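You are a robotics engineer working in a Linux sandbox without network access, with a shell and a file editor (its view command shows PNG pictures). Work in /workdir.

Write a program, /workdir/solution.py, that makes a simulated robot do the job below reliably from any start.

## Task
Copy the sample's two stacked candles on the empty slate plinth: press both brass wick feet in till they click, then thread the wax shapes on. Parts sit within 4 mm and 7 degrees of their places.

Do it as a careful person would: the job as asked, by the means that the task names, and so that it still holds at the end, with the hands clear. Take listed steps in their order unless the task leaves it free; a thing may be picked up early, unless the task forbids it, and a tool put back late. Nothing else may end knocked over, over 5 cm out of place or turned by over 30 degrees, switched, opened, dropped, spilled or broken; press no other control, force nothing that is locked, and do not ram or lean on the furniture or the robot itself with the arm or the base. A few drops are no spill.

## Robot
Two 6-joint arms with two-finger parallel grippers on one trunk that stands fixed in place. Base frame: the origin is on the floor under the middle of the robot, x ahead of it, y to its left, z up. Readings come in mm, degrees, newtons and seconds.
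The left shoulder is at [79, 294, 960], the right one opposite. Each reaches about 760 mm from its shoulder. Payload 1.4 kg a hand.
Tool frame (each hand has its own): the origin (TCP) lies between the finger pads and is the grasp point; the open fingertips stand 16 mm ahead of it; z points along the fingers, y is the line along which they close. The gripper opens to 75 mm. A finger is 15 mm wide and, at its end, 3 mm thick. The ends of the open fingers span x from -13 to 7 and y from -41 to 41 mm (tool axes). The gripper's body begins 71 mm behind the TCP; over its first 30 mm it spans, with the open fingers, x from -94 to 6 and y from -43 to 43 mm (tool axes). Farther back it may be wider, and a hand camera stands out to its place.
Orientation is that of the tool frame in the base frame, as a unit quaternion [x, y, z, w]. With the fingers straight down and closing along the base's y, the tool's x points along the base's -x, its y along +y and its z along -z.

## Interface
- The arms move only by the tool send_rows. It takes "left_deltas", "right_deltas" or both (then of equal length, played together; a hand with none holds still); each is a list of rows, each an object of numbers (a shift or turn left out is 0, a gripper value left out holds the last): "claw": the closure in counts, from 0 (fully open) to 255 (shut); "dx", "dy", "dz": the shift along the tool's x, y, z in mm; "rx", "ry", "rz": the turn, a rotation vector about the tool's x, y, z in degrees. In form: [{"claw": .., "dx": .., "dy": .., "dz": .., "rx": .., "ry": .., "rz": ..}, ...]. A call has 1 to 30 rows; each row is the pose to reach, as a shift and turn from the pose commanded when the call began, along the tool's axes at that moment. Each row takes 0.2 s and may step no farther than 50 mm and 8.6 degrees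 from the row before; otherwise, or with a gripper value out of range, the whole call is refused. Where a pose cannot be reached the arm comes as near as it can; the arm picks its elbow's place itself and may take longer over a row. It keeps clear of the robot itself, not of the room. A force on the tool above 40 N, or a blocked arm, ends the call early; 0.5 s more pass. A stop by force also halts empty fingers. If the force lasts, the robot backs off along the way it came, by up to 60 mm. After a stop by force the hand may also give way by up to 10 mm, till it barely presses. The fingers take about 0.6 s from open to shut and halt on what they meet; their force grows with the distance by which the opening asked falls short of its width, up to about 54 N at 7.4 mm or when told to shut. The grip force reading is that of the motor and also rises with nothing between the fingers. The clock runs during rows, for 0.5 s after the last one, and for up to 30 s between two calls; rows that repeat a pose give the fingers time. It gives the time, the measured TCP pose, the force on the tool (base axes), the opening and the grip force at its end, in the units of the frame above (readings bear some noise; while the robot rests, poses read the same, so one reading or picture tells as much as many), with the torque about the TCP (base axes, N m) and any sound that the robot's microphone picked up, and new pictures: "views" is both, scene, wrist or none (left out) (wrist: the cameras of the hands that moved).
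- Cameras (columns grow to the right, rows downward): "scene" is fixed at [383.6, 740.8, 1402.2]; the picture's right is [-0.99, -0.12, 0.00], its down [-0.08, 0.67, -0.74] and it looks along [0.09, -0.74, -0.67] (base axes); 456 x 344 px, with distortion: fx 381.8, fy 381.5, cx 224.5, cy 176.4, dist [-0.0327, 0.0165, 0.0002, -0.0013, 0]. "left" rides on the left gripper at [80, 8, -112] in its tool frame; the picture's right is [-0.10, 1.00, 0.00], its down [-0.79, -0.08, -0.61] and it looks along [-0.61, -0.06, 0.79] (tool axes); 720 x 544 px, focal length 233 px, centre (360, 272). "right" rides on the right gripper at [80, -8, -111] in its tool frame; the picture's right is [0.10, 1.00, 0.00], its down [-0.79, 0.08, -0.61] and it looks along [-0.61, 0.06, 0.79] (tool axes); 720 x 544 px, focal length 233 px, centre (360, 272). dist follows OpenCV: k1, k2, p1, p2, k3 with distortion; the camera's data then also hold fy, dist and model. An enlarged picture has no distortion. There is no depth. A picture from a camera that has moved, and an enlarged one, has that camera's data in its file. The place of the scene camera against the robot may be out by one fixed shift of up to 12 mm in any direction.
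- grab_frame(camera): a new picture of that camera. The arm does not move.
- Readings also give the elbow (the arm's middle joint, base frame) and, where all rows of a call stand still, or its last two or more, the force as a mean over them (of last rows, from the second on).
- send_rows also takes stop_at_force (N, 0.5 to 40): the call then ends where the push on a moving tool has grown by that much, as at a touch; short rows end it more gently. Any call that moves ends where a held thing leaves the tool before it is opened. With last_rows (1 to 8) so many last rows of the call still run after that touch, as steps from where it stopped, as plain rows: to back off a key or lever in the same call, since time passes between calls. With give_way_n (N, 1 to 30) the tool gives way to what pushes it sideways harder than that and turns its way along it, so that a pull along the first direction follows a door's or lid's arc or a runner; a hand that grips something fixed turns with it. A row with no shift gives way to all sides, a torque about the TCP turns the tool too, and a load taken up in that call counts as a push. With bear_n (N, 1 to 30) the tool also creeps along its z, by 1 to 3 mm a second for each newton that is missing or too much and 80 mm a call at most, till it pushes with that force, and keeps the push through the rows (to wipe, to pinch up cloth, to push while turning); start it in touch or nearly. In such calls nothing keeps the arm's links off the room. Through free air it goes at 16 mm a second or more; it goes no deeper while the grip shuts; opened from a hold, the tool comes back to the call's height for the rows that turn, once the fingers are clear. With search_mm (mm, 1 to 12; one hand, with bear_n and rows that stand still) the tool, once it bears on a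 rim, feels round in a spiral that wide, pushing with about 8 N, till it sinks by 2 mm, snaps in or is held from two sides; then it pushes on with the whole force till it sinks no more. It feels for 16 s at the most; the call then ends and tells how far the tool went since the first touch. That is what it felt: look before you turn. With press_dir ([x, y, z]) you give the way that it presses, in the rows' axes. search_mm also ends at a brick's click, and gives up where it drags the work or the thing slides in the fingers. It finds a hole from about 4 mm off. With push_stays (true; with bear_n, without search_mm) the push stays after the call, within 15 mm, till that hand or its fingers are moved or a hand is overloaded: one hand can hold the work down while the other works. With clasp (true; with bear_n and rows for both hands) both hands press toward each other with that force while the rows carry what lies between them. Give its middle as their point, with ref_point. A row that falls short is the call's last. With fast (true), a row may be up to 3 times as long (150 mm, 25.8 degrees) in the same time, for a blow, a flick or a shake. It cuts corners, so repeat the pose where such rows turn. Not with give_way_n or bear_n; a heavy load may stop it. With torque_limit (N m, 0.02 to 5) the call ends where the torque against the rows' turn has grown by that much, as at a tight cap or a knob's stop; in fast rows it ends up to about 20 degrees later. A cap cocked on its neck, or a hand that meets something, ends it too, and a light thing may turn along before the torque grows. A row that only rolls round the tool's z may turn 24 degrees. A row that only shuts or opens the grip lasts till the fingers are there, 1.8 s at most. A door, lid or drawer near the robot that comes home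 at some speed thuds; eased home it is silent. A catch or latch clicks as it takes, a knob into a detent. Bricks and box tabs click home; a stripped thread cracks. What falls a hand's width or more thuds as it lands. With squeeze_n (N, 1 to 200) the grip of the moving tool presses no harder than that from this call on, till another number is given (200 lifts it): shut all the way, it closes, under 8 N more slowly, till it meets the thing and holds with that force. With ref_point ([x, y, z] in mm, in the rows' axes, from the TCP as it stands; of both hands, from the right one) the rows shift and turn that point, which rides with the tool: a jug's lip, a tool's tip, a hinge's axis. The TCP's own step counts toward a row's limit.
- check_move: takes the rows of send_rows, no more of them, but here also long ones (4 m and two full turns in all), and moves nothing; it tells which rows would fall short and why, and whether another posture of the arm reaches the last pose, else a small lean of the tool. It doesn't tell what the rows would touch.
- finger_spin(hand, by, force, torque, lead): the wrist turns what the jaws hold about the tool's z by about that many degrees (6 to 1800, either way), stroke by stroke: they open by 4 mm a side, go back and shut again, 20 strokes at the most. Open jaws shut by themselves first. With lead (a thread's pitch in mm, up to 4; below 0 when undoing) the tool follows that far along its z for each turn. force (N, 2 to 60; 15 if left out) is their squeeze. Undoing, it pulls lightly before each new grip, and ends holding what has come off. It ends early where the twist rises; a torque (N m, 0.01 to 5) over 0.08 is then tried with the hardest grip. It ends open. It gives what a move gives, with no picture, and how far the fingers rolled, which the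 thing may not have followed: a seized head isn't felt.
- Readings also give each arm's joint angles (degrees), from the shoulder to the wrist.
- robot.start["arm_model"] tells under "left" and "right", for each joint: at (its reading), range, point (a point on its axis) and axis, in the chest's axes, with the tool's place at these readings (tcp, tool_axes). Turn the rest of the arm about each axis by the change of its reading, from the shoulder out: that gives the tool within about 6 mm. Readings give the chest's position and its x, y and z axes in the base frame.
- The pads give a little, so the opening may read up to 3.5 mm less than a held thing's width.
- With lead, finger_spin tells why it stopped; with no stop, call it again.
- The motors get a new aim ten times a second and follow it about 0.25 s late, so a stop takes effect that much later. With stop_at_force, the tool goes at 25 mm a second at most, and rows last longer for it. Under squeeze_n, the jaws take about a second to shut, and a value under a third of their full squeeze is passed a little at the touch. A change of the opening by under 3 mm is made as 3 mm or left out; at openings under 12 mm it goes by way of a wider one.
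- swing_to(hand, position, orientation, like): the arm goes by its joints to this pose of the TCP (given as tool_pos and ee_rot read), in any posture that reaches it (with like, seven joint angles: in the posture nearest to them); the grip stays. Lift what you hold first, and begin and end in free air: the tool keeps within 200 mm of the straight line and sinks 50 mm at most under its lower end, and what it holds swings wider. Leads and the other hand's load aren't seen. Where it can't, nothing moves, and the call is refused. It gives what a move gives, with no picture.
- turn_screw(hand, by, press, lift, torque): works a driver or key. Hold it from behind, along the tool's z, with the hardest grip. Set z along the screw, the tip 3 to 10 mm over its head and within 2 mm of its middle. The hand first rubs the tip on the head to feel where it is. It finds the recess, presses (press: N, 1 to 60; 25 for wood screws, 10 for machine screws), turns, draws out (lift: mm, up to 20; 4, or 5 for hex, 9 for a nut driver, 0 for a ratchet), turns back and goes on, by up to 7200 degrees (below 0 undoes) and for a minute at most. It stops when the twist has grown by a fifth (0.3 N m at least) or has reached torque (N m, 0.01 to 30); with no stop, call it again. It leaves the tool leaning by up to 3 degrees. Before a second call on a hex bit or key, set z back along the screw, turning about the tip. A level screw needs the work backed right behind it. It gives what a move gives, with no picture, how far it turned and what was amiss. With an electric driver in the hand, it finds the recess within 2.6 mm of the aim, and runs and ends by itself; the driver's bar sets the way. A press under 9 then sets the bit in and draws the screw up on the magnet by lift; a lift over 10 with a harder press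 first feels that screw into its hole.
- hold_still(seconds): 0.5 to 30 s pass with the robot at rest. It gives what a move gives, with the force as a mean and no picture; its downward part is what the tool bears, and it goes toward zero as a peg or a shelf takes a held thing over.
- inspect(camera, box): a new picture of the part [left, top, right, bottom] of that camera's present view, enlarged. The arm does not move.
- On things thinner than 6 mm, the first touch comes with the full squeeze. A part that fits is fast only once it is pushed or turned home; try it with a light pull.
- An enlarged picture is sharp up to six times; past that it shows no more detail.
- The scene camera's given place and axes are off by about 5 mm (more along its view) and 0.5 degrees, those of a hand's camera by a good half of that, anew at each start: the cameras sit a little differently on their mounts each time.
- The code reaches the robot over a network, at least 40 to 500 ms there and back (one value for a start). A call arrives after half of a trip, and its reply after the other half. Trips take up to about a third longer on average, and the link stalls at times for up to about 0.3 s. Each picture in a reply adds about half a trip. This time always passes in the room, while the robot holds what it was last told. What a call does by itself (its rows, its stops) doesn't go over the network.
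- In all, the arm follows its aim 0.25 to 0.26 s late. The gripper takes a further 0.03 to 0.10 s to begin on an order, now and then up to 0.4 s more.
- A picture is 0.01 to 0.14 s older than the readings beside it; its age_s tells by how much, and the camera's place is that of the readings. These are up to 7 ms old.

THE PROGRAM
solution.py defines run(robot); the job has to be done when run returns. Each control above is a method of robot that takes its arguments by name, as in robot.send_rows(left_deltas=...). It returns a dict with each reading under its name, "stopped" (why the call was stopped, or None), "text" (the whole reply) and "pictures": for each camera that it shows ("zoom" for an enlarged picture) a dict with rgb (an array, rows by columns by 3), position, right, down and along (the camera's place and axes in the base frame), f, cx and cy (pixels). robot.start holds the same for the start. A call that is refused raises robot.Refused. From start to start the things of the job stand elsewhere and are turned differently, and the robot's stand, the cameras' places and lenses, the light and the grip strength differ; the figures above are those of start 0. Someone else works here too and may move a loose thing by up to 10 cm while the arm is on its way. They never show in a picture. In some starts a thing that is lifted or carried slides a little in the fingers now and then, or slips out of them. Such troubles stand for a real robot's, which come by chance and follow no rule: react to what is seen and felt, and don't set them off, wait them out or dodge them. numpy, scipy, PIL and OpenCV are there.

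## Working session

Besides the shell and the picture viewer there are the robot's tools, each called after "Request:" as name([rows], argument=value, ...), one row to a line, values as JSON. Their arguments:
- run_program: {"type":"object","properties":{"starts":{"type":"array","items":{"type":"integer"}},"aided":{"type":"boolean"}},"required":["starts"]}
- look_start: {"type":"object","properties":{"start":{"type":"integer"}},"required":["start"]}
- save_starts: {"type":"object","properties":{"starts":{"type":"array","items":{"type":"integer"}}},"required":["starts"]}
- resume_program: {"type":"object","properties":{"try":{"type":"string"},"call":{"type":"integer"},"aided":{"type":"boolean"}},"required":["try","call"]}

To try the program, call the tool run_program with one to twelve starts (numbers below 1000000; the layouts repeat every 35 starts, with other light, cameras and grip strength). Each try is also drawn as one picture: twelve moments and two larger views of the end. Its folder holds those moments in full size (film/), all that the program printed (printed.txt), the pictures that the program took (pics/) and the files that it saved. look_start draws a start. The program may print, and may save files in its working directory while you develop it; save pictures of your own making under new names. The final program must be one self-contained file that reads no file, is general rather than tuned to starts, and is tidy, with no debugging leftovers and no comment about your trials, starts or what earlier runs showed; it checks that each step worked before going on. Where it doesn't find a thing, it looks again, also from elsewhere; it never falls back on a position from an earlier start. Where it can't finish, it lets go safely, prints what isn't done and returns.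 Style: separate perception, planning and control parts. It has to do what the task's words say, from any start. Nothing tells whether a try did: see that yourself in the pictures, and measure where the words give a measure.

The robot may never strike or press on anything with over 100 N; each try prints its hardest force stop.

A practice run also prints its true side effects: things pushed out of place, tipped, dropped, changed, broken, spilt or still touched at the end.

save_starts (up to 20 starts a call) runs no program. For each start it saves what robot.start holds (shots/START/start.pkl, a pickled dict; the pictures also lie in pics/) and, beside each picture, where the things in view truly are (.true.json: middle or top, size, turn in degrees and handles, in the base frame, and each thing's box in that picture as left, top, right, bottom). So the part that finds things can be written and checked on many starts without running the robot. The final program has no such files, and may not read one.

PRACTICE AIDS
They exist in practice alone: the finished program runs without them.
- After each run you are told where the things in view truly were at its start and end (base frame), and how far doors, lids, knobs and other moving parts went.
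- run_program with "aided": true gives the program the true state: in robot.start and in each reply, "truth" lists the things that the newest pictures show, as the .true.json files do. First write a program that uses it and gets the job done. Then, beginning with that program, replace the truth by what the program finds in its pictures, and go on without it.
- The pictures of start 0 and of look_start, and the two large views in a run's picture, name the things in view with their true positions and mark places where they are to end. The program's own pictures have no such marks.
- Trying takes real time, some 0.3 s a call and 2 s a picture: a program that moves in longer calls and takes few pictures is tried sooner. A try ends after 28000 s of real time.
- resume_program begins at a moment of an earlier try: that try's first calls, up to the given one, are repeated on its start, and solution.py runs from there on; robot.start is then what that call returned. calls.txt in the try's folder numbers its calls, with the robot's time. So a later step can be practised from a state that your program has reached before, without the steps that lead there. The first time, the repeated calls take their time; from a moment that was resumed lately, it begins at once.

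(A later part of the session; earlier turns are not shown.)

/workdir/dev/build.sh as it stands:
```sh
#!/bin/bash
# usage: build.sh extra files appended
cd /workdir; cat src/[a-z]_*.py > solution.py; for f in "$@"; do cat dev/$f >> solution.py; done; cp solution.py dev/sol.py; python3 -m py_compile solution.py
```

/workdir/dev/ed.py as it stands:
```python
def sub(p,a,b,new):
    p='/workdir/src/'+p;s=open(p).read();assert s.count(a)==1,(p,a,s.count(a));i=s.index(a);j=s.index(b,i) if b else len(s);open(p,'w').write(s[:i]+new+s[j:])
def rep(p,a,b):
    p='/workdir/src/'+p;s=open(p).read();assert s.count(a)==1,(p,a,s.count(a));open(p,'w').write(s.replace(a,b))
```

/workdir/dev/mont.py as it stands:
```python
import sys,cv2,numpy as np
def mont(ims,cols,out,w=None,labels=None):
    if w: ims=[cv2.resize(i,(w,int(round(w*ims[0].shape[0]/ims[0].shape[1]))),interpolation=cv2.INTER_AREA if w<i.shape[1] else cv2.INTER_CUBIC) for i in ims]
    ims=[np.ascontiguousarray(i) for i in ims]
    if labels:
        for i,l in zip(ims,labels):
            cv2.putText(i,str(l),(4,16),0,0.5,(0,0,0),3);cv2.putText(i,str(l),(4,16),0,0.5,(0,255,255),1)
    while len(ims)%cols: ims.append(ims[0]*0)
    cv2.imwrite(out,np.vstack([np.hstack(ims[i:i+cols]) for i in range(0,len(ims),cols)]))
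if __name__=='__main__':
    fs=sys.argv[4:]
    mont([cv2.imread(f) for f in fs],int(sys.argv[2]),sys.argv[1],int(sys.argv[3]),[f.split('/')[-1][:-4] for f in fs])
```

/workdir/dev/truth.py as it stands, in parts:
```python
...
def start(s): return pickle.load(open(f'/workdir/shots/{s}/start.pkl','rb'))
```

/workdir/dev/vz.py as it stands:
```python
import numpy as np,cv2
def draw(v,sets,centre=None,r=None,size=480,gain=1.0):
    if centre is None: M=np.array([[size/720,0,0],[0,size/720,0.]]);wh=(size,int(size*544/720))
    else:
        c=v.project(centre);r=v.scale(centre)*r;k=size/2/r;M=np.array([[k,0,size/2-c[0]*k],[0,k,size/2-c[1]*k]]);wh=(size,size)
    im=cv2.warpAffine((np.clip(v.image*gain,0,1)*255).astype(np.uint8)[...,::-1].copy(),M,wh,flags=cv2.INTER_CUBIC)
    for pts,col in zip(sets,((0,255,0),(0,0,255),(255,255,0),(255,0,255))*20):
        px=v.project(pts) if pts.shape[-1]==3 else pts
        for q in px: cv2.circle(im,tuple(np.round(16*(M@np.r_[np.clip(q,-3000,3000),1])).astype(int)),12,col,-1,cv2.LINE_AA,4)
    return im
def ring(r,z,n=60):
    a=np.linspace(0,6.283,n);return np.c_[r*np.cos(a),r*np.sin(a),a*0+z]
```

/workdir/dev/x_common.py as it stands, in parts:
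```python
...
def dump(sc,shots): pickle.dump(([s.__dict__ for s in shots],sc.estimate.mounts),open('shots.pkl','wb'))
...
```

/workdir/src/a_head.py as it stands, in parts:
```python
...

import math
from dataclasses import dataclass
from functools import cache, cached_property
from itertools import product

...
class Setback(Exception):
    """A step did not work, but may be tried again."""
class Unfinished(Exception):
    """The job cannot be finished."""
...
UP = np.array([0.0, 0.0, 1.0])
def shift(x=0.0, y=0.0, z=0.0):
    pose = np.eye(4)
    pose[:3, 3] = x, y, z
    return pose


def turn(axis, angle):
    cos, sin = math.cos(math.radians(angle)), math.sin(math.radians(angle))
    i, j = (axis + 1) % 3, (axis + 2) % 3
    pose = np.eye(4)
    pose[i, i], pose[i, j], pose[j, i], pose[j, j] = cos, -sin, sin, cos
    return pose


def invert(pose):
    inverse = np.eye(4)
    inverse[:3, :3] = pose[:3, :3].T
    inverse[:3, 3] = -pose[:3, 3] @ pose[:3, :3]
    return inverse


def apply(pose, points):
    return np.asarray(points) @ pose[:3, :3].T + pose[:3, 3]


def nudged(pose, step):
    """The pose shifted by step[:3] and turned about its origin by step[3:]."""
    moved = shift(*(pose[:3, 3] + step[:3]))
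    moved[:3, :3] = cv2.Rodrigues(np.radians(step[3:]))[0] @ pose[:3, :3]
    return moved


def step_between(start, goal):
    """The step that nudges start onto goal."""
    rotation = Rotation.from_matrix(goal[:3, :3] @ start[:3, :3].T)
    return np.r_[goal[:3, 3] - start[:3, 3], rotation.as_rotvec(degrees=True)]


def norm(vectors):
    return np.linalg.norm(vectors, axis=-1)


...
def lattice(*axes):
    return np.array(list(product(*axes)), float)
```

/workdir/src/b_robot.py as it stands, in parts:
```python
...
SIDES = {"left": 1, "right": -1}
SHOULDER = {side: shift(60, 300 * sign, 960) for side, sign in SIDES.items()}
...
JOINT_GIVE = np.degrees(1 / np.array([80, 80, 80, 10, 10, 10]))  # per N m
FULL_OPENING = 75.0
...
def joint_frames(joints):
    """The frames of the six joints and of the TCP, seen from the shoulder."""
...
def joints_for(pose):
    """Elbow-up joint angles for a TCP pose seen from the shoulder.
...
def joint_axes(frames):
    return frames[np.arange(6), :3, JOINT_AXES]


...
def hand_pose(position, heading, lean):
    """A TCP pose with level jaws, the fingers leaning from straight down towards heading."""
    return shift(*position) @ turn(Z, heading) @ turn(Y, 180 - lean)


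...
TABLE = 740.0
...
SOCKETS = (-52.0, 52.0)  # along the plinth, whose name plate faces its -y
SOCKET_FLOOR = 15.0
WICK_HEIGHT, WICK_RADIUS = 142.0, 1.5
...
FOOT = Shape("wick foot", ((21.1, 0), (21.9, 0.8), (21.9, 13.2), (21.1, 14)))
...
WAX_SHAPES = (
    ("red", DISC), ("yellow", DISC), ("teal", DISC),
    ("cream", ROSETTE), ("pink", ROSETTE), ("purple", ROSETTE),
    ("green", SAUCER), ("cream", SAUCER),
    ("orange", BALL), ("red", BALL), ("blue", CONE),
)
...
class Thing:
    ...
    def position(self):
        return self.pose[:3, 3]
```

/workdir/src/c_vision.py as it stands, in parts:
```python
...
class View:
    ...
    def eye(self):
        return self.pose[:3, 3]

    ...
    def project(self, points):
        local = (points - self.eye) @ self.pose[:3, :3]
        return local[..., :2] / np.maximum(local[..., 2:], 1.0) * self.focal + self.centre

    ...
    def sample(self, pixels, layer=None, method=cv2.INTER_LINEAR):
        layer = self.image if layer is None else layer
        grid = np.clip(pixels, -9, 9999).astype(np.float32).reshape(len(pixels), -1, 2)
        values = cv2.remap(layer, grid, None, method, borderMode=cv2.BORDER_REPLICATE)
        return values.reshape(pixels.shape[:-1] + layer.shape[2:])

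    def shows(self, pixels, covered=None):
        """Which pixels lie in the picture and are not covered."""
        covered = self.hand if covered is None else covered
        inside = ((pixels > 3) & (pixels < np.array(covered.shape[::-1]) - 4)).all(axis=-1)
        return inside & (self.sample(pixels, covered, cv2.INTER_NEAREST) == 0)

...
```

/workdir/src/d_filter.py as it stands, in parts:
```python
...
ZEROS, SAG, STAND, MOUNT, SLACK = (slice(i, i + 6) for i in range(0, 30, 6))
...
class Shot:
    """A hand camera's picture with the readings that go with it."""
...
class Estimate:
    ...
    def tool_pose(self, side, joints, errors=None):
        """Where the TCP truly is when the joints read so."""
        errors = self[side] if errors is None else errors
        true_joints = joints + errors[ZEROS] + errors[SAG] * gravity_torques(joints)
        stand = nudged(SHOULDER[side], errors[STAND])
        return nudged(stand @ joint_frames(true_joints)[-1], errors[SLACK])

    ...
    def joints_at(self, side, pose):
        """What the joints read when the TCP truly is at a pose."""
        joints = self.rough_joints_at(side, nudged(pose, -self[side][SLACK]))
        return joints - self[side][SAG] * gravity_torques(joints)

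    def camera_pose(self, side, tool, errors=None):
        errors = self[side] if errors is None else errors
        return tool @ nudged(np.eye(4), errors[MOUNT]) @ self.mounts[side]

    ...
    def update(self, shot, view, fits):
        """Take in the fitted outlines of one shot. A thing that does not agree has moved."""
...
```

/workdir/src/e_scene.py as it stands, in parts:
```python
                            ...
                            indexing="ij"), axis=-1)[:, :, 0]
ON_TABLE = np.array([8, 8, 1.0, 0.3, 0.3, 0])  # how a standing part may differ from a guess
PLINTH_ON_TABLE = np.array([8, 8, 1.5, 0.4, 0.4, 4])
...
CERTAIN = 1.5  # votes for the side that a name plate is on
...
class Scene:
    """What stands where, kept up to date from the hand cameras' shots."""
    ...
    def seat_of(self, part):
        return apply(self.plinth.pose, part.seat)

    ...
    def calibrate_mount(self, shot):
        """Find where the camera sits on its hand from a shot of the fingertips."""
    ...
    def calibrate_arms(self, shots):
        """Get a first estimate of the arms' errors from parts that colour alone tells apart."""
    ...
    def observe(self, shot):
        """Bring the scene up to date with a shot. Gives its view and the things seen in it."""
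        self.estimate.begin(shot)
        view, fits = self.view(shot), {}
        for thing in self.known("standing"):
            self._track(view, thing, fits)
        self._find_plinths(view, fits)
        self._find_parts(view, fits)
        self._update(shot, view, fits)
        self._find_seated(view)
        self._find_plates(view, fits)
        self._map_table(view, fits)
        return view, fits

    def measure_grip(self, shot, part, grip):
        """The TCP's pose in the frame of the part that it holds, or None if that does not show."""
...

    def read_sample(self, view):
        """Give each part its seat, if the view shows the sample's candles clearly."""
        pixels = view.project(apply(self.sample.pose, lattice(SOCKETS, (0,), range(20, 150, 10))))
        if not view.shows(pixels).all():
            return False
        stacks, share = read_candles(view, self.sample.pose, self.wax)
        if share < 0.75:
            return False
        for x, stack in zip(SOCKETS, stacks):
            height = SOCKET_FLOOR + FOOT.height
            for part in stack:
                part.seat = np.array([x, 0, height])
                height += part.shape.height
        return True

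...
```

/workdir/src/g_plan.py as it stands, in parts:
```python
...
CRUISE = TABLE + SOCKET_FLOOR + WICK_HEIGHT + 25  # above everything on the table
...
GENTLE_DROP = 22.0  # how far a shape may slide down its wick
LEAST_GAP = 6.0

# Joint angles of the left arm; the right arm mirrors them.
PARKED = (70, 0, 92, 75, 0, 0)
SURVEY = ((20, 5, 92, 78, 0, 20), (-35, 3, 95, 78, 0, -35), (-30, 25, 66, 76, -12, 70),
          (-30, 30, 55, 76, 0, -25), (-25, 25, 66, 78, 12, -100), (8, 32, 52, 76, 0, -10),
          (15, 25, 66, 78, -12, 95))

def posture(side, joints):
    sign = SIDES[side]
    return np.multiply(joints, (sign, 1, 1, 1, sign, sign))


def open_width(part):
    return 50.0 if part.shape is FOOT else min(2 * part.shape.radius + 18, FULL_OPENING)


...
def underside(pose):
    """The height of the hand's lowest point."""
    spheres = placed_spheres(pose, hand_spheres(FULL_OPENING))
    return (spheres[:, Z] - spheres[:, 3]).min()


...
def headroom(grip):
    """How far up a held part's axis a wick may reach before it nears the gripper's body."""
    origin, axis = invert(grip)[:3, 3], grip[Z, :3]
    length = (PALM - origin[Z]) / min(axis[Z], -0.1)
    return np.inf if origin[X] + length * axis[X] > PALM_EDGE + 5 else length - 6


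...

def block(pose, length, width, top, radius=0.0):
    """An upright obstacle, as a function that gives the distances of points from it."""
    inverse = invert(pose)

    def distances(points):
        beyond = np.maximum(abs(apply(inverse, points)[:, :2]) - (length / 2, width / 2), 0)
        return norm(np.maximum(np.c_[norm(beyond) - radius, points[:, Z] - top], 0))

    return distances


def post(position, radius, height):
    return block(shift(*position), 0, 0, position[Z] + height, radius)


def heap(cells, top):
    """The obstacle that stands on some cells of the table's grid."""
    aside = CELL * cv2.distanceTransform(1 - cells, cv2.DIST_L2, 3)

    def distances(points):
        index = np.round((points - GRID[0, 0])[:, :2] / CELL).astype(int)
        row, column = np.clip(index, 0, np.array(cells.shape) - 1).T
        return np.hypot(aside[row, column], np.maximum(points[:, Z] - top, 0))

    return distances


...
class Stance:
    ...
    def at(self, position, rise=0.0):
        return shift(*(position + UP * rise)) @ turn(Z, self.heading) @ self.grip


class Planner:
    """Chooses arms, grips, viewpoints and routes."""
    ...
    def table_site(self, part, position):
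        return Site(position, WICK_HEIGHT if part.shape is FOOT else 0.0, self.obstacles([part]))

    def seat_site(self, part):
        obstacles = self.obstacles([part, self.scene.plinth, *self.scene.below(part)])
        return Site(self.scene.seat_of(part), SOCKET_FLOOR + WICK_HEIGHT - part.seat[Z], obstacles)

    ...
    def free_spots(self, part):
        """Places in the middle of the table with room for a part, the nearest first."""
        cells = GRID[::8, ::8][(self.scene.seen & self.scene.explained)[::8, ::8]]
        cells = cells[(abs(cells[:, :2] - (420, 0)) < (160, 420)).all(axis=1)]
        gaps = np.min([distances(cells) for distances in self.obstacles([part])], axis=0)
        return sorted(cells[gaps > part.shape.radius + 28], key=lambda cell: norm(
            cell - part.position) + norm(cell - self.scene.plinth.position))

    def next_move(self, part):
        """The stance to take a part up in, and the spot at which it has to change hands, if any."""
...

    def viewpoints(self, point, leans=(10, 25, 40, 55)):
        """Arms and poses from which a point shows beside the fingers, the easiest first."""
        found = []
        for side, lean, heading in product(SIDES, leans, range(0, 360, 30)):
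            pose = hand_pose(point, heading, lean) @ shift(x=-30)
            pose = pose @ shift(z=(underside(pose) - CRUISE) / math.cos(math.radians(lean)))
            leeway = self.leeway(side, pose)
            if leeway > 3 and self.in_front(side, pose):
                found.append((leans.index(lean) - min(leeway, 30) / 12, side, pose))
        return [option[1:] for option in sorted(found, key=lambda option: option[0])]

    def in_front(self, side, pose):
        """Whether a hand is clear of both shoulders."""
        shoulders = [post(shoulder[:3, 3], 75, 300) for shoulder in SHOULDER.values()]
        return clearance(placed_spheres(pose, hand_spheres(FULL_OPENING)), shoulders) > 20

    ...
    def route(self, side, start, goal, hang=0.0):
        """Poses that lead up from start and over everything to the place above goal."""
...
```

```bash
cd /workdir; grep -ho "'heard': [^}]*" runs/*/printed.txt | sort | uniq -c; grep -h "TEXT" runs/*/printed.txt | sed 's/[0-9.]\+/N/g' | sort | uniq -c | sort -rn | head; cat dev/t6.py; python3 - <<'E'
import json
d=json.load(open('shots/0/pics/000_scene.true.json'));print(d.keys());print(d['things'][:3])
E
```

```text
      4 'heard': 'snap'
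     58    TEXT N stops so far: N
     18    TEXT N left hand out of reach, approached as far as the arm can: row N (row N: the arm would meet the robot's body; short by N mm and N degrees)
      6    TEXT N left hand out of reach, approached as far as the arm can: row N (row N: the arm is stretched; short by N mm and N degrees)
      4    TEXT N stopped in row N (left hand): the arm was blocked; the commanded pose is now the measured one
      4    TEXT N heard: snap
      3    TEXT N heard: pop
      1    TEXT N stopped in row N (right hand): the arm was blocked (arm near the other arm); the commanded pose is now the measured one
      1    TEXT N heard: thud
from sol import *
from mont import mont
from vz import *
from scipy.optimize import least_squares
ims=[];D=[]
for run,L in (('013',(('yellow disc',16),('teal disc',23),('orange ball',30),('cream saucer',37),('blue cone',44))),('014',(('cream rosette',11),('pink rosette',18),('purple rosette',25)))):
    sh,m=pickle.load(open(f'../runs/{run}_start0/shots.pkl','rb'));sh=[Shot(**s) for s in sh]
    sc=Scene(m);sc.calibrate_mount(sh[0]);sc.calibrate_arms(sh[:7])
    for s in sh[:10]: v,f=sc.observe(s)
    max(sc.wicks,key=lambda t:t.position[1]).state='gone';tool=lambda s:sc.estimate.tool_pose(s.side,s.joints)
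    for name,n in L:
        x=[t for t in sc.wax if t.name==name][0]
        for s in sh[n:n+3]:
            v,f=sc.observe(s)
        hold=invert(tool(s))@x.pose;x.state='gone'
        for k in (2,3,5,6) if 'cone' not in name else (2,):
            s=sh[n+k];v=sc.view(s);v.pose=invert(tool(s))@v.pose
            if k>2: hold[1,3]=0
            fit=fit_outline(v,silhouette(x.cloud,90),hold,np.array([3,.5,3,1.5,8,1.5]),x.colour)
            e=invert(hold)@fit.pose;R=invert(hold)[:3,:3];ax=np.array([np.cross(R[:,1],UP),R[:,1],UP])
            print(name,k,ax@e[:3,3],np.degrees(ax[:2]@e[:3,2]),round(fit.seen,2),round(fit.support,2),round(fit.scatter/v.scale(hold[:3,3]),3))
            if k==2 and name not in('teal disc','pink rosette'): ims.append(draw(v,[apply(fit.pose,silhouette(x.cloud,90)(v,fit.pose)[0])],apply(hold,x.cloud.mean(0)),x.shape.radius*1.15,size=520))
mont(ims,3,'a.png')
dict_keys(['time_s', 'things'])
[{'name': 'empty slate plinth', 'centre': [480.0, 70.0, 750.0], 'size': [200.0, 96.0, 20.0], 'yaw': -90.0, 'tilt': 0, 'foot_top_z': [740.0, 760.0], 'box': [194, 161, 243, 225]}, {'name': 'red wax disc', 'centre': [510.0, -368.0, 748.0], 'size': [54.0, 54.0, 16.0], 'yaw': -58.0, 'tilt': 0, 'foot_top_z': [740.0, 756.0], 'box': [220, 93, 236, 105]}, {'name': 'cream wax rosette', 'centre': [375.0, 274.0, 749.0], 'size': [47.0, 47.0, 18.0], 'yaw': -124.0, 'tilt': 0, 'foot_top_z': [740.0, 758.0], 'box': [246, 252, 270, 276]}]
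```

```bash
cd /workdir; rm -f dev/ba*.pkl dev/cal*.pkl; cat > src/h_control.py <<'E'
# ======================================================================================
# Control
# ======================================================================================

ROW_SHIFT, ROW_TURN, MOST_ROWS = 45.0, 8.0, 30
HEADING_PLAY = 0.11  # backlash of the first joint, to either side
WIDE_BOX, FULL_BOX = [90, 0, 630, 408], [0, 0, 720, 544]
WAX_SQUEEZE, FULL_SQUEEZE = 10, 200


def pose_from(position, axes):
    pose = shift(*position)
    pose[:3, :3] = Rotation.from_matrix(np.transpose(axes)).as_matrix()
    return pose


def camera_reading(picture):
    return pose_from(picture["position"], [picture[axis] for axis in ("right", "down", "along")])


def camera_mount(start, side):
    """The pose of a hand's camera in its tool frame, as the robot gives it."""
    model = start["arm_model"][side]
    tool = pose_from(np.add(model["tcp"], start["chest position"]), model["tool_axes"])
    return invert(tool) @ camera_reading(start["pictures"][side])


def subdivide(start, poses, pace):
    """Poses filled in so that no step is longer than pace or turns more than a row may."""
    path = []
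    for before, pose in zip([start, *poses], poses):
        step = step_between(before, pose)
        count = max(math.ceil(max(norm(step[:3]) / pace, norm(step[3:]) / ROW_TURN)), 1)
        path += [nudged(before, step * (i + 1) / count) for i in range(count)]
    return path


class Arm:
    """One arm with its gripper and camera, moved in true poses."""

    def __init__(self, robot, side, estimate):
        self.robot, self.side, self.estimate = robot, side, estimate
        self.focal = robot.start["pictures"][side]["f"]
        self.joints, self.sounds = None, []
        self._note(robot.start)
        self.aim = self.reading  # the pose last commanded, as the robot reads poses
        self.trim = np.zeros(6)  # what the joints' aims need on top, against friction and load

    @property
    def pose(self):
        return self.estimate.tool_pose(self.side, self.joints)

    def follow(self, poses, pace=ROW_SHIFT, opening=None):
        """Go through poses, by at most pace mm a row, and come to rest at the last."""
        self._send([self._aim_for(pose) for pose in (*poses, poses[-1])], pace, opening)

    def settle(self, goal, pace=15, tolerance=1.0):
        """Go to a pose, and correct until the TCP lies within tolerance of it."""
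        self.follow([goal], pace)
        for _ in range(6):
            miss = norm((goal - self.pose)[:3, 3] * (1, 1, 0.6))
            if miss < tolerance:
                return
            if miss > 10:
                break
            self.trim += 0.45 * (self.estimate.joints_at(self.side, goal) - self.joints)
            self._send([self._aim_for(goal)])
        if norm((goal - self.pose)[:3, 3]) > 4:
            raise Setback("something holds the hand back")

    def push(self, pose, forces):
        """Press down at a pose with one force after another."""
        self._send([self._aim_for(pose, -force * UP) for force in forces])

    def stir(self, pose, radius, force):
        """Rub once round a pose while pressing down."""
        angles = radius + np.linspace(0, math.tau, 13)
        ways = [*np.c_[np.cos(angles), np.sin(angles), 0 * angles], np.zeros(3), np.zeros(3)]
        self._send([self._aim_for(shift(*radius * way) @ pose, force * (0.4 * way - UP))
                    for way in ways], pace=6)

    def close(self, squeeze):
        for _ in range(3):
            before = self.opening
            self._send([self.aim], opening=0, squeeze_n=squeeze)
            if before - self.opening < 1:
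                break

    def open(self, opening):
        self._send([self.aim] * 3, opening=opening)

    def shot(self, box=WIDE_BOX):
        picture = self.robot.inspect(camera=self.side, box=box)["pictures"]["zoom"]
        self._note_reading(camera_reading(picture) @ invert(self.estimate.mounts[self.side]))
        return Shot(self.side, self.joints, self.opening, picture)

    def box_round(self, points, margin):
        """The part of the camera's view that shows some points with margin mm round them."""
        local = apply(invert(self.estimate.camera_pose(self.side, self.pose)), points)
        size, scales = np.array(FULL_BOX[2:]), self.focal / np.maximum(local[:, 2:], 10)
        low = np.clip(((local[:, :2] - margin) * scales).min(axis=0) + size / 2, 0, size)
        high = np.clip(((local[:, :2] + margin) * scales).max(axis=0) + size / 2, 0, size)
        half = size / 2 * np.clip(((high - low) / size).max(), 1 / 6, 1)
        middle = np.clip((low + high) / 2, half, size - half)
        return [round(edge) for edge in (*(middle - half), *(middle + half))]

    def _aim_for(self, pose, force=(0, 0, 0)):
        """The command under which the soft joints bring the TCP to a pose and exert a force."""
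        joints = self.estimate.joints_at(self.side, pose)
        frames = joint_frames(joints)
        torques = np.cross(joint_axes(frames), frames[6, :3, 3] - frames[:6, :3, 3]) @ force / 1000
        joints += self.trim + (JOINT_GIVE + self.estimate[self.side][SAG]) * torques
        return SHOULDER[self.side] @ joint_frames(joints)[-1]

    def _send(self, aims, pace=ROW_SHIFT, opening=None, **options):
        aims = subdivide(self.aim, aims, pace)
        for first in range(0, len(aims), MOST_ROWS):
            rows = []
            for aim in aims[first:first + MOST_ROWS]:
                step = step_between(np.eye(4), invert(self.aim) @ aim)
                rows.append(dict(zip(("dx", "dy", "dz", "rx", "ry", "rz"), step.tolist())))
            if opening is not None:
                rows[0]["claw"] = round(255 * (1 - opening / FULL_OPENING))
            try:
                reply = self.robot.send_rows(**{f"{self.side}_deltas": rows}, **options)
            except self.robot.Refused as refusal:
                raise Setback(f"a move was refused: {refusal}") from refusal
            self._note(reply)
            self.aim = aim
            if reply["stopped"] or "out of reach" in reply["text"]:
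                self.aim = self.reading
                raise Setback(reply["stopped"] or "a pose was out of reach")

    def _note(self, reply):
        axes = Rotation.from_quat(reply[f"{self.side}_ee_rot"]).as_matrix().T
        self._note_reading(pose_from(reply[f"{self.side}_tool_pos"], axes))
        self.opening = reply[f"{self.side}_gripper_width"]
        self.sounds += re.findall("snap|click|pop|thud", reply.get("heard") or "")

    def _note_reading(self, reading):
        joints = joints_for(invert(SHOULDER[self.side]) @ reading)
        if self.joints is not None:
            joints[0] += np.clip(self.joints[0] - joints[0], -HEADING_PLAY, HEADING_PLAY)
        self.reading, self.joints = reading, joints


E
cat > src/j_job.py <<'E'
# ======================================================================================
# The job
# ======================================================================================

ATTEMPTS = 7
PRESS_RAMP = np.array([0.3, 0.45, 0.6, 0.7, 0.8, 0.9, 1, 1, 1, 0.8, 0.6, 0.4, 0.2, 0, 0])
PRESS_FORCES = (20, 26, 32)
SEARCH_OFFSETS = ((0, 0), (0, 0), (3, 0), (-3, 0), (0, 3), (0, -3))


class Job:
    """Leads one arm at a time through the steps, while the other one is parked."""

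    def __init__(self, robot):
        self.scene = Scene({side: camera_mount(robot.start, side) for side in SIDES})
        self.planner = Planner(self.scene)
        self.arms = {side: Arm(robot, side, self.scene.estimate) for side in SIDES}
        self.arm = self.arms["left"]
        self.load = self.grip = None  # the part in the hand, and the TCP's pose in its frame
        self.latched = set()

    # Moving and looking

    def travel(self, side, pose, opening=None):
        """Bring a hand over everything to the place above a pose."""
        if side != self.arm.side:
            self.park()
            self.arm = self.arms[side]
        hang = self.grip[Z, 3] if self.load else 0.0
        self.arm.trim[:] = 0
        self.arm.follow(self.planner.route(side, self.arm.pose, pose, hang), opening=opening)

    def park(self):
        self.travel(self.arm.side, self.planner.posed(self.arm.side, PARKED))

    def look(self, thing=None, margin=30):
        """Update the scene from the working hand's camera. Tells whether a thing was seen."""
        box = self.arm.box_round(apply(thing.pose, thing.cloud), margin) if thing else FULL_BOX
        if self.load:
            self.load.pose = self.arm.pose @ invert(self.grip)
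        return thing in self.scene.observe(self.arm.shot(box))

    def look_until(self, done, thing, leans=LOOKING_DOWN):
        """Look at a thing, or for it, from one place after another until a test holds."""
        if done():
            return True
        for side, pose in self.planner.tour(self.arm.side, thing, leans):
            self.travel(side, pose)
            self.look()
            if done():
                return True
        return False

    def find(self, thing):
        if not self.look_until(lambda: thing.state != "missing", thing):
            raise Unfinished(f"the {thing.name} is nowhere to be seen")

    def survey(self):
        """Map the table and calibrate both arms."""
        shots = []
        for side in ("right", "left"):
            calibrated = False
            for joints in SURVEY:
                self.travel(side, self.planner.posed(side, joints))
                shots.append(self.arm.shot())
                calibrated = calibrated or self.scene.calibrate_mount(shots[-1])
        self.scene.calibrate_arms(shots)
        for shot in shots:
            self.scene.observe(shot)

    def study_sample(self):
        """Find out which way the plinths face, and where each part belongs."""
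        scene = self.scene

        def facing_known(plinth):
            return scene.plate_votes[plinth] >= CERTAIN

        def candles_read():
            return scene.read_sample(self.arm.shot(self.arm.box_round(scene.sample_axes(), 35)))

        self.find(scene.sample)
        self.find(scene.plinth)
        for plinth in (scene.sample, scene.plinth):
            if not self.look_until(partial(facing_known, plinth), plinth, LOOKING_ACROSS):
                raise Unfinished(f"the front of the {plinth.name} cannot be made out")
        if not self.look_until(candles_read, scene.sample, LOOKING_ACROSS):
            raise Unfinished("the sample cannot be read")
        for part in scene.wicks + scene.wax:
            self.find(part)
        self.planner.assign_sockets()

    # Handling a part

    def take(self, part, stance):
        arm, planned = self.arms[stance.side], part.position.copy()

        def check_place(seen):
            if part.state != "standing" or norm(part.position - planned) > 10:
                raise Setback(f"the {part.name} is not where it was")
            if not seen:
                part.state = "missing"
                raise Setback(f"the {part.name} does not show under the hand")

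        self.travel(arm.side, self.planner.lookout(stance, planned), open_width(part))
        self.look()
        check_place(True)
        self.travel(arm.side, stance.at(part.position, stance.high))
        arm.settle(stance.at(part.position, stance.high), pace=25, tolerance=5)
        arm.follow([stance.at(part.position, 35)], pace=20)
        check_place(self.look(part) or self.look(part, 90))
        arm.settle(stance.at(part.position, 12), tolerance=2)
        arm.settle(stance.at(part.position), pace=6, tolerance=1.3)
        arm.close(FULL_SQUEEZE if part.shape is FOOT else WAX_SQUEEZE)
        self.load, self.grip, part.state = part, levelled(invert(part.pose) @ arm.pose), "held"
        self.check_load()
        arm.follow([shift(z=45) @ arm.pose], pace=12)
        self.check_load()

    def check_load(self):
        if not self.holding():
            raise Setback(f"the {self.load.name} is not in the hand")

    def holding(self):
        shape = self.load.shape
        if shape is FOOT:
            return 0.7 < self.arm.opening < 5
        return shape.radius < self.arm.opening < 2 * shape.radius + 3

    def check_grip(self):
        """See how the part now sits in the hand."""
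        self.check_load()
        part, arm = self.load, self.arm
        box = arm.box_round(apply(arm.pose @ invert(self.grip), part.cloud), 18)
        grip = self.scene.measure_grip(arm.shot(box), part, self.grip)
        if grip is not None:
            self.grip = levelled(grip)

    def let_go(self, position, stance):
        """Open the hand over a place and rise; the part counts as missing until it is seen."""
        part, self.load = self.load, None
        part.pose, part.state = shift(*position), "missing"
        self.arm.open(open_width(part))
        self.arm.follow([stance.at(position, stance.high)], pace=18)
        self.look(part, 60)

    def stance_at(self, site):
        stance = self.planner.stance(self.arm.side, self.grip, open_width(self.load), site)
        if stance is None:
            raise Setback(f"the hand cannot get there with the {self.load.name}")
        return stance

    def put_down(self, position):
        stance = self.stance_at(self.planner.table_site(self.load, position))
        self.travel(stance.side, stance.at(position, stance.high))
        self.arm.settle(stance.at(position, 12), pace=20, tolerance=2)
        self.arm.follow([stance.at(position, -2)], pace=4)
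        self.let_go(position, stance)

    def bring_over_seat(self):
        """Carry the load to the plinth, which is checked on the way. Gives the stance there."""
        plinth, part = self.scene.plinth, self.load
        for _ in range(3):
            site = self.planner.seat_site(part)
            stance = self.stance_at(site)
            self.travel(stance.side, self.planner.lookout(stance, site.position))
            self.check_load()
            if not self.look(plinth):
                self.look()
            if plinth.state == "missing":
                break
            if norm(self.scene.seat_of(part) - site.position) < 10:
                self.travel(stance.side, stance.at(site.position, stance.high))
                return stance
        raise Setback("the plinth is not where it was")

    def poise(self, stance, rise, offset):
        """Hold the load exactly over its seat. Gives the hand's pose for the seat itself."""
        self.check_grip()
        self.look(self.scene.plinth, 10)
        stance.grip = self.grip
        seated = shift(*offset) @ stance.at(self.scene.seat_of(self.load))
        self.arm.settle(shift(z=rise) @ seated, pace=8, tolerance=0.8)
        return seated

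    def height_over(self, pose):
        return (self.arm.pose - pose)[Z, 3]

    def press_in(self, wick):
        """Set the held wick's foot into its socket and press it until it clicks."""
        stance, arm = self.bring_over_seat(), self.arm
        for offset in SEARCH_OFFSETS:
            arm.follow([stance.at(self.scene.seat_of(wick), 30)], pace=18)
            seated = self.poise(stance, 7.5, offset)
            arm.push(shift(z=4) @ seated, (0, 1, 2, 3, 3))
            for radius in (1.5, 3, 4.5, 6):
                if self.height_over(seated) > 2.2:
                    arm.stir(shift(z=3) @ seated, radius, 3)
            if self.height_over(seated) < 2.2 and self.press(wick):
                return self.let_go(self.scene.seat_of(wick), stance)
        raise Setback("a wick's foot did not click in")

    def press(self, wick):
        """Press down on a pinched wick, harder each time, until its foot clicks."""
        pose = self.arm.pose
        for force in PRESS_FORCES:
            self.arm.push(pose, force * PRESS_RAMP)
            self.listen(wick)
            if wick in self.latched:
                return True
        return False

    def listen(self, wick):
        """Note whether the foot of the wick that is worked on has clicked in or come out."""
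        for sound in self.arm.sounds:
            if sound in ("snap", "click"):
                self.latched.add(wick)
            elif sound == "pop":
                self.latched.discard(wick)
        self.arm.sounds.clear()

    def thread(self, part):
        """Lower the held shape onto its wick."""
        stance, arm = self.bring_over_seat(), self.arm
        tip = free_wick(part)
        for offset in SEARCH_OFFSETS:
            arm.follow([stance.at(self.scene.seat_of(part), tip + 20)], pace=12)
            seated = self.poise(stance, tip + 3.5, offset)
            arm.follow([shift(z=tip - 14) @ seated], pace=3)
            if self.height_over(seated) < tip - 5:
                arm.follow([shift(z=max(tip - headroom(self.grip), 0)) @ seated], pace=6)
                return self.let_go(self.scene.seat_of(part), stance)
        raise Setback(f"the {part.name} did not go onto its wick")

    def recover(self):
        """Empty the hand after a setback."""
        part = self.load
        if part and self.holding():
            for spot in self.planner.free_spots(part)[:12]:
                with suppress(Setback):
                    return self.put_down(spot)
            raise Unfinished(f"there is no room to put the {part.name} down")
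        if part:
            part.state, self.load = "missing", None
            self.arm.open(open_width(part))

    def mount(self, part):
        """Bring a part to its seat, and see it there."""
        for _ in range(ATTEMPTS):
            try:
                self.recover()
                self.find(self.scene.plinth)
                self.find(part)
                if part.state == "mounted":
                    return
                stance, stop = self.planner.next_move(part)
                self.take(part, stance)
                if stop is not None:
                    self.put_down(stop)
                elif part.shape is FOOT:
                    self.press_in(part)
                else:
                    self.thread(part)
            except Setback as setback:
                print(f"Trying again: {setback}.")
        raise Unfinished(f"the {part.name} could not be brought to its place")

    def work(self):
        self.survey()
        self.study_sample()
        for part in self.scene.wicks + sorted(self.scene.wax, key=lambda part: part.seat[Z]):
            self.mount(part)


def run(robot):
    job = Job(robot)
    try:
        job.work()
    except (Setback, Unfinished) as reason:
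        left = [part.name for part in job.scene.wicks + job.scene.wax if part.state != "mounted"]
        print(f"Not done, as {reason}. Not in place: {', '.join(left)}.")
    with suppress(Setback, Unfinished):
        job.recover()
        job.park()
E
cd dev; python3 - <<'E'
from ed import *
rep('a_head.py','''import math
from dataclasses''','''import math
import re
from contextlib import suppress
from dataclasses''')
rep('a_head.py','cache, cached_property','cache, cached_property, partial')
sub('g_plan.py','def posture(','def open_width','')
rep('g_plan.py','LEAST_GAP = 6.0\n','LEAST_GAP = 6.0\nLOOKING_DOWN, LOOKING_ACROSS = (5, 20, 35, 50), (40, 25, 50, 10)  # leans, the best first\n')
rep('g_plan.py','def block(pose','''def levelled(grip):
    """A grip with level jaws that close on the part's axis, as a pinch leaves it."""
    x, _, z = invert(grip)[:3, 3]
    lean = math.degrees(math.atan2(-grip[Z, X], -grip[Z, Z]))
    return hand_pose((0, 0, 0), 0, lean) @ shift(-x, 0, -z)


def free_wick(part):
    """How far the wick stands up from a part's seat."""
    return SOCKET_FLOOR + WICK_HEIGHT - part.seat[Z]


def block(pose''')
rep('g_plan.py','SOCKET_FLOOR + WICK_HEIGHT - part.seat[Z], obstacles','free_wick(part), obstacles')
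rep('g_plan.py','CELL * cv2.distanceTransform(1 - cells, cv2.DIST_L2, 3)','CELL * np.minimum(cv2.distanceTransform(1 - cells, cv2.DIST_L2, 3), 1000)')
sub('g_plan.py','    def viewpoints(','    def in_front','''    def assign_sockets(self):
        """Give each wick the socket on its own side."""
        sockets = sorted(SOCKETS, key=lambda x: x * self.scene.plinth.pose[Y, X])
        for wick, x in zip(sorted(self.scene.wicks, key=lambda wick: wick.position[Y]), sockets):
            wick.seat = np.array([x, 0, SOCKET_FLOOR])

    def posed(self, side, joints):
        sign = SIDES[side]
        return self.estimate.tool_pose(side, np.multiply(joints, (sign, 1, 1, 1, sign, sign)))

    def lookout(self, stance, position):
        """A pose above a stance, drawn back so far that the camera sees its site."""
        lean = math.degrees(math.asin(stance.grip[X, Z]))
        for back in np.linspace(3 * max(lean - 20, 0), 0, 4):
            pose = stance.at(position - back * turn(Z, stance.heading)[:3, X], CRUISE - position[Z])
            if self.leeway(stance.side, pose) > 0 and self.in_front(stance.side, pose):
                break
        return pose

    def viewpoints(self, point, leans):
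        """Arms and poses from which a point shows beside the fingers, each from another side."""
        found = []
        for side, lean, heading in product(SIDES, leans, range(0, 360, 30)):
            pose = hand_pose(point, heading, lean) @ shift(x=-30)
            pose = pose @ shift(z=(underside(pose) - CRUISE) / math.cos(math.radians(lean)))
            leeway = self.leeway(side, pose)
            if leeway > 3 and self.in_front(side, pose):
                found.append((leans.index(lean) - min(leeway, 30) / 12, heading, side, pose))
        while found:
            _, heading, side, pose = min(found, key=lambda option: option[0])
            found = [option for option in found if 45 < (option[1] - heading) % 360 < 315]
            yield side, pose

    def tour(self, side, thing, leans):
        """Arms and poses from which to look for a thing: where it was, and then all over."""
        if thing.pose is not None:
            yield from list(self.viewpoints(thing.position, leans))[:3]
        for side in sorted(SIDES, key=lambda other: other != side):
            yield from ((side, self.posed(side, joints)) for joints in SURVEY)
        for y, x in product(range(-450, 451, 180), (330, 500, 670)):
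            yield from list(self.viewpoints((x, y, TABLE), leans))[:1]

''')
sub('e_scene.py','    def read_sample(','        stacks, share','''    def sample_axes(self):
        """Points along the wicks of the sample."""
        return apply(self.sample.pose, lattice(SOCKETS, (0,), range(20, 150, 10)))

    def read_sample(self, shot):
        """Give each part its seat, if the shot shows the sample's candles side by side."""
        view = self.view(shot)
        along, across, up = abs(apply(invert(self.sample.pose), view.eye))
        if across < 0.8 * max(along, up) or not view.shows(view.project(self.sample_axes())).all():
            return False
''')
rep('e_scene.py','Gives its view and the things seen in it.','Gives the standing things seen in it.')
rep('e_scene.py','        return view, fits\n','        return set(fits)\n')
E
cat > w.py <<'E'


import pickle as _pk, time as _tm, zlib as _zl, traceback as _tb, json as _js
np.set_printoptions(precision=1,suppress=True,linewidth=220)
class _Proxy:
    def __init__(s,r): s.r=r;s.start=r.start;s.Refused=r.Refused;s.n=0;s.t=0;s.truth=None;s.T={}
    def __getattr__(s,k):
        def f(**a):
            r=getattr(s.r,k)(**a);s.n+=1;s.t=r.get('t',s.t)
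            if r.get('pictures'): s.truth=r.get('truth')
            if r.get('heard') or r.get('stopped'): _log('   HEARD',r.get('heard'),r.get('stopped'))
            for l in r['text'].split('\n'):
                if 'out of reach' in l: _log('   TEXT',l)
            return r
        return f
_L=[];_S={};_G={}
def _log(*a): _L.append(f"{_G['p'].n:4d} {_G['p'].t:6.1f} "+' '.join(map(str,a)))
def _tn(t): return t['name'].replace(' wax','').replace(' slate','').replace('finished ','')
def _true(th):
    c=[t for t in _G['p'].truth or [] if _tn(t)==th.name]
    return min(c,key=lambda t:norm(np.array(t['centre'])[:2]-th.position[:2])) if c else None
def _wrap(cls,name,post=None,pre=None):
    f=getattr(cls,name)
    def g(self,*a,**k):
        c=pre(self,*a,**k) if pre else None
        r=f(self,*a,**k)
        if post: post(self,r,c,*a,**k)
        return r
    setattr(cls,name,g)
def _state(sc):
    e=sc.estimate;key=lambda k:k if isinstance(k,str) else sc.things.index(k)
    return _pk.dumps(dict(mounts=e.mounts,slots={key(k):v for k,v in e.slots.items()},mean=e.mean,cov=e.covariance,eye=e.last_eye,wood=sc.wood,votes={key(k):v for k,v in sc.plate_votes.items()},seen=np.packbits(sc.seen),expl=np.packbits(sc.explained),things=[(t.pose,t.state,t.seat) for t in sc.things]))
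def _snap(kind):
    def pre(sc,shot,*a):
        d=dict(kind=kind,side=shot.side,joints=shot.joints.copy(),opening=shot.opening,pic={k:v for k,v in shot.picture.items() if k!='rgb'},truth=shot.truth,state=_state(sc),args=[sc.things.index(x) if isinstance(x,Thing) else x for x in a])
        _S[shot.n,kind]=d;return [(t.state,None if t.pose is None else t.position.copy()) for t in sc.things],_tm.process_time()
    return pre
def _shot(a,r,c,*x,**k): r.n=_G['p'].n;r.truth=_G['p'].truth
def _obs(sc,r,c,shot):
    ch=[f"{t.name}:{s}>{t.state}@{t.position[:2]}" for t,(s,p) in zip(sc.things,c[0]) if s!=t.state or (s=='standing' and norm(p-t.position)>4)]
    _log(f'  look #{shot.n} {shot.side} f{shot.picture["f"]:.0f} n={len(r)}{" P" if sc.plinth in r else ""} {_tm.process_time()-c[1]:.1f}s',*ch)
def _gd(g):
    l=levelled(g);return f"lean {math.degrees(math.asin(l[0,2])):.1f} tcp {l[[0,2],3]} y {invert(g)[1,3]:.1f} roll {math.degrees(g[2,1]):.1f}"
_wrap(Arm,'shot',_shot)
_wrap(Scene,'observe',_obs,_snap('observe'))
_wrap(Scene,'measure_grip',lambda s,r,c,shot,p,g:_log(f'  grip #{shot.n} w {shot.opening} was',_gd(g),'now',None if r is None else _gd(r)),_snap('grip'))
_wrap(Scene,'read_sample',lambda s,r,c,shot:_log(f'  read #{shot.n}',r,[p.name for p in sorted(s.wax,key=lambda p:tuple(p.seat))] if r else ''),_snap('read'))
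_wrap(Scene,'calibrate_mount',lambda s,r,c,shot:_log('  mount',shot.side,r))
_wrap(Arm,'settle',lambda a,r,c,g,*x,**k:_log('  settle',_G['p'].n-c,(a.pose-g)[:3,3]),lambda *a,**k:_G['p'].n)
_wrap(Arm,'close',lambda a,r,c,*x:_log('  close',a.opening))
_wrap(Job,'height_over',lambda j,r,c,p:_log('  over',(j.arm.pose-p)[:3,3]) if '  over' not in _L[-1] or not _L[-1].startswith(f"{_G['p'].n:4d}") else 0)
_wrap(Job,'let_go',None,lambda j,pos,st:_log('  let go',(j.arm.pose-st.at(pos))[:3,3]))
_wrap(Job,'mount',None,lambda j,p:_log('== ',p.name))
_wrap(Job,'stance_at',lambda j,r,c,s:_log(f'  stance h{r.heading} low {r.low:.0f} ease {r.ease:.2f}'))
_wrap(Planner,'next_move',lambda s,r,c,p,*a:_log(f'  plan {p.position[:2]} {r[0].side} h{r[0].heading} ease {r[0].ease:.2f}',_gd(r[0].grip),'via',r[1],f'{_tm.process_time()-c:.1f}s'),lambda *a:_tm.process_time())
_wrap(Job,'__init__',lambda j,*a:_G.update(job=j))
_wrap(Setback,'__init__',lambda s,r,c,m:_log('SETBACK',m))
_run=run
_ORDER=(['footed wick','red disc','cream rosette','green saucer','yellow disc','pink rosette','blue cone'],['footed wick','teal disc','orange ball','purple rosette','cream saucer','red ball'])
def _check(p):
    T={}
    for c in ('scene','left','right'):
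        for t in p.grab_frame(camera=c).get('truth') or []: T[t['name'],tuple(t['centre'])]=t
        if not T or len([t for t in T.values() if 'sample' not in t['name']])>=14: break
    T=list(T.values());pl=[t for t in T if 'plinth' in t['name']]
    if not pl: return 'no truth'
    P=shift(*pl[0]['centre'][:2],740)@turn(Z,pl[0]['yaw']);bad=[];H={f'{c} {s.name}':s.height for c,s in WAX_SHAPES}
    for x,l in zip(SOCKETS,_ORDER):
        z=29
        for n in l:
            w=apply(P,(x,0,z+H[n]/2 if n in H else 86));z+=H.get(n,0)
            c=[(norm(w-t['centre']),t) for t in T if _tn(t)==n]
            if not c: bad.append(n+' unseen');continue
            d,t=min(c,key=lambda c:c[0])
            if d>3 or min(t['tilt'],180-t['tilt'] if 'cone' not in n else 999)>4 or (n not in H and t['centre'][2]>826): bad.append(f"{n} {t['centre']-w} tilt {t['tilt']}")
    return 'OK' if not bad else 'BAD '+'; '.join(bad)
def run(robot):
    p=_G['p']=_Proxy(robot);t0=_tm.process_time()
    try: _run(p)
    except Exception: print(_tb.format_exc()[-900:]);_log(_tb.format_exc())
    m=f'RESULT {_check(p)} calls {p.n} t {p.t} cpu {_tm.process_time()-t0:.0f}';_log(m);print(m[:400])
    open('log.txt','w').write('\n'.join(_L)+'\n');_pk.dump(_S,open('snaps.pkl','wb'))
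E
./build.sh w.py
```

```text
(no output)
```

Request:
run_program(starts=[2], aided=true)

```text
start 2: the program ran to its end; ended at 1163 s after 769 calls; force stops 0; side effects: none; picture: runs/015_start2/film.png
truly, at the start (base frame, mm): empty slate plinth middle [473.0, 18.0, 750.0], turned -85.0 degrees; red wax disc middle [314.0, -5.0, 748.0], turned -116.0 degrees; cream wax rosette middle [391.0, 210.0, 749.0], turned -115.0 degrees; green wax saucer middle [404.0, -254.0, 751.0], turned 44.0 degrees; yellow wax disc middle [527.0, 434.0, 748.0], turned -49.0 degrees; pink wax rosette middle [262.0, -127.0, 749.0], turned -99.0 degrees; blue wax cone middle [556.0, 263.0, 753.0], turned -114.0 degrees; teal wax disc middle [357.0, 340.0, 748.0], turned -9.0 degrees; orange wax ball middle [437.0, -401.0, 755.0], turned 78.0 degrees; purple wax rosette middle [353.0, -101.0, 749.0], turned -98.0 degrees; cream wax saucer middle [525.0, 178.0, 751.0], turned 112.0 degrees; red wax ball middle [576.0, -119.0, 755.0], turned -112.0 degrees; footed wick middle [326.0, 116.0, 811.0], turned 26.0 degrees; footed wick middle [245.0, -262.0, 811.0], turned 179.0 degrees; sample sign middle [703.0, -43.0, 766.0], turned -78.0 degrees
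truly, at the end (base frame, mm): empty slate plinth middle [473.0, 18.0, 750.0], turned -85.0 degrees; red wax disc middle [469.0, 69.0, 777.0], turned 14.0 degrees; cream wax rosette middle [468.0, 70.0, 794.0], turned -32.0 degrees; green wax saucer middle [378.0, 57.0, 751.0], turned -6.0 degrees; yellow wax disc middle [527.0, 434.0, 748.0], turned -49.0 degrees; pink wax rosette middle [262.0, -127.0, 749.0], turned -99.0 degrees; blue wax cone middle [556.0, 263.0, 753.0], turned -114.0 degrees; teal wax disc middle [479.0, -34.0, 777.0], turned -69.0 degrees; orange wax ball middle [479.0, -33.0, 800.0], turned 133.0 degrees; purple wax rosette middle [353.0, -101.0, 749.0], turned -98.0 degrees; cream wax saucer middle [525.0, 178.0, 751.0], turned 112.0 degrees; red wax ball middle [576.0, -119.0, 755.0], turned -112.0 degrees; footed wick middle [468.0, 70.0, 826.0], turned 4.0 degrees; footed wick middle [478.0, -34.0, 826.0], turned -136.0 degrees
Trying again: stopped in row 8 (left hand): the held thing left the tool; the commanded pose is now the measured one.
Trying again: the green saucer did not go onto its wick.
Trying again: the green saucer did not go onto its wick.
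Trying again: the green saucer did not go onto its wick.
Trying again: the green saucer did not go onto its wick.
Trying again: the green saucer did not go onto its wick.
Trying again: the green saucer is not where it was.
Trying again: the green saucer did not go onto its wick.
Not done, as the green saucer could not be brought to its place. Not in place: yellow disc, pink rosette, purple rosette, green saucer, cream saucer, red ball, blue cone.
RESULT BAD green saucer [-90.5 -12.8 -63. ] tilt 0; yellow disc [ 58.5 364.2 -85. ] tilt 0; pink rosette [-206.5 -196.8 -101. ] tilt 0; blue cone [  87.5  193.2 -119. ] tilt 0; purple rosette [-124.5  -67.2  -75. ] tilt 0; cream saucer [ 47.5 211.8 -93. ] tilt 0; red ball [  98.5  -85.2 -115. ] tilt 0 calls 769 t 1162.5 cpu 39
```

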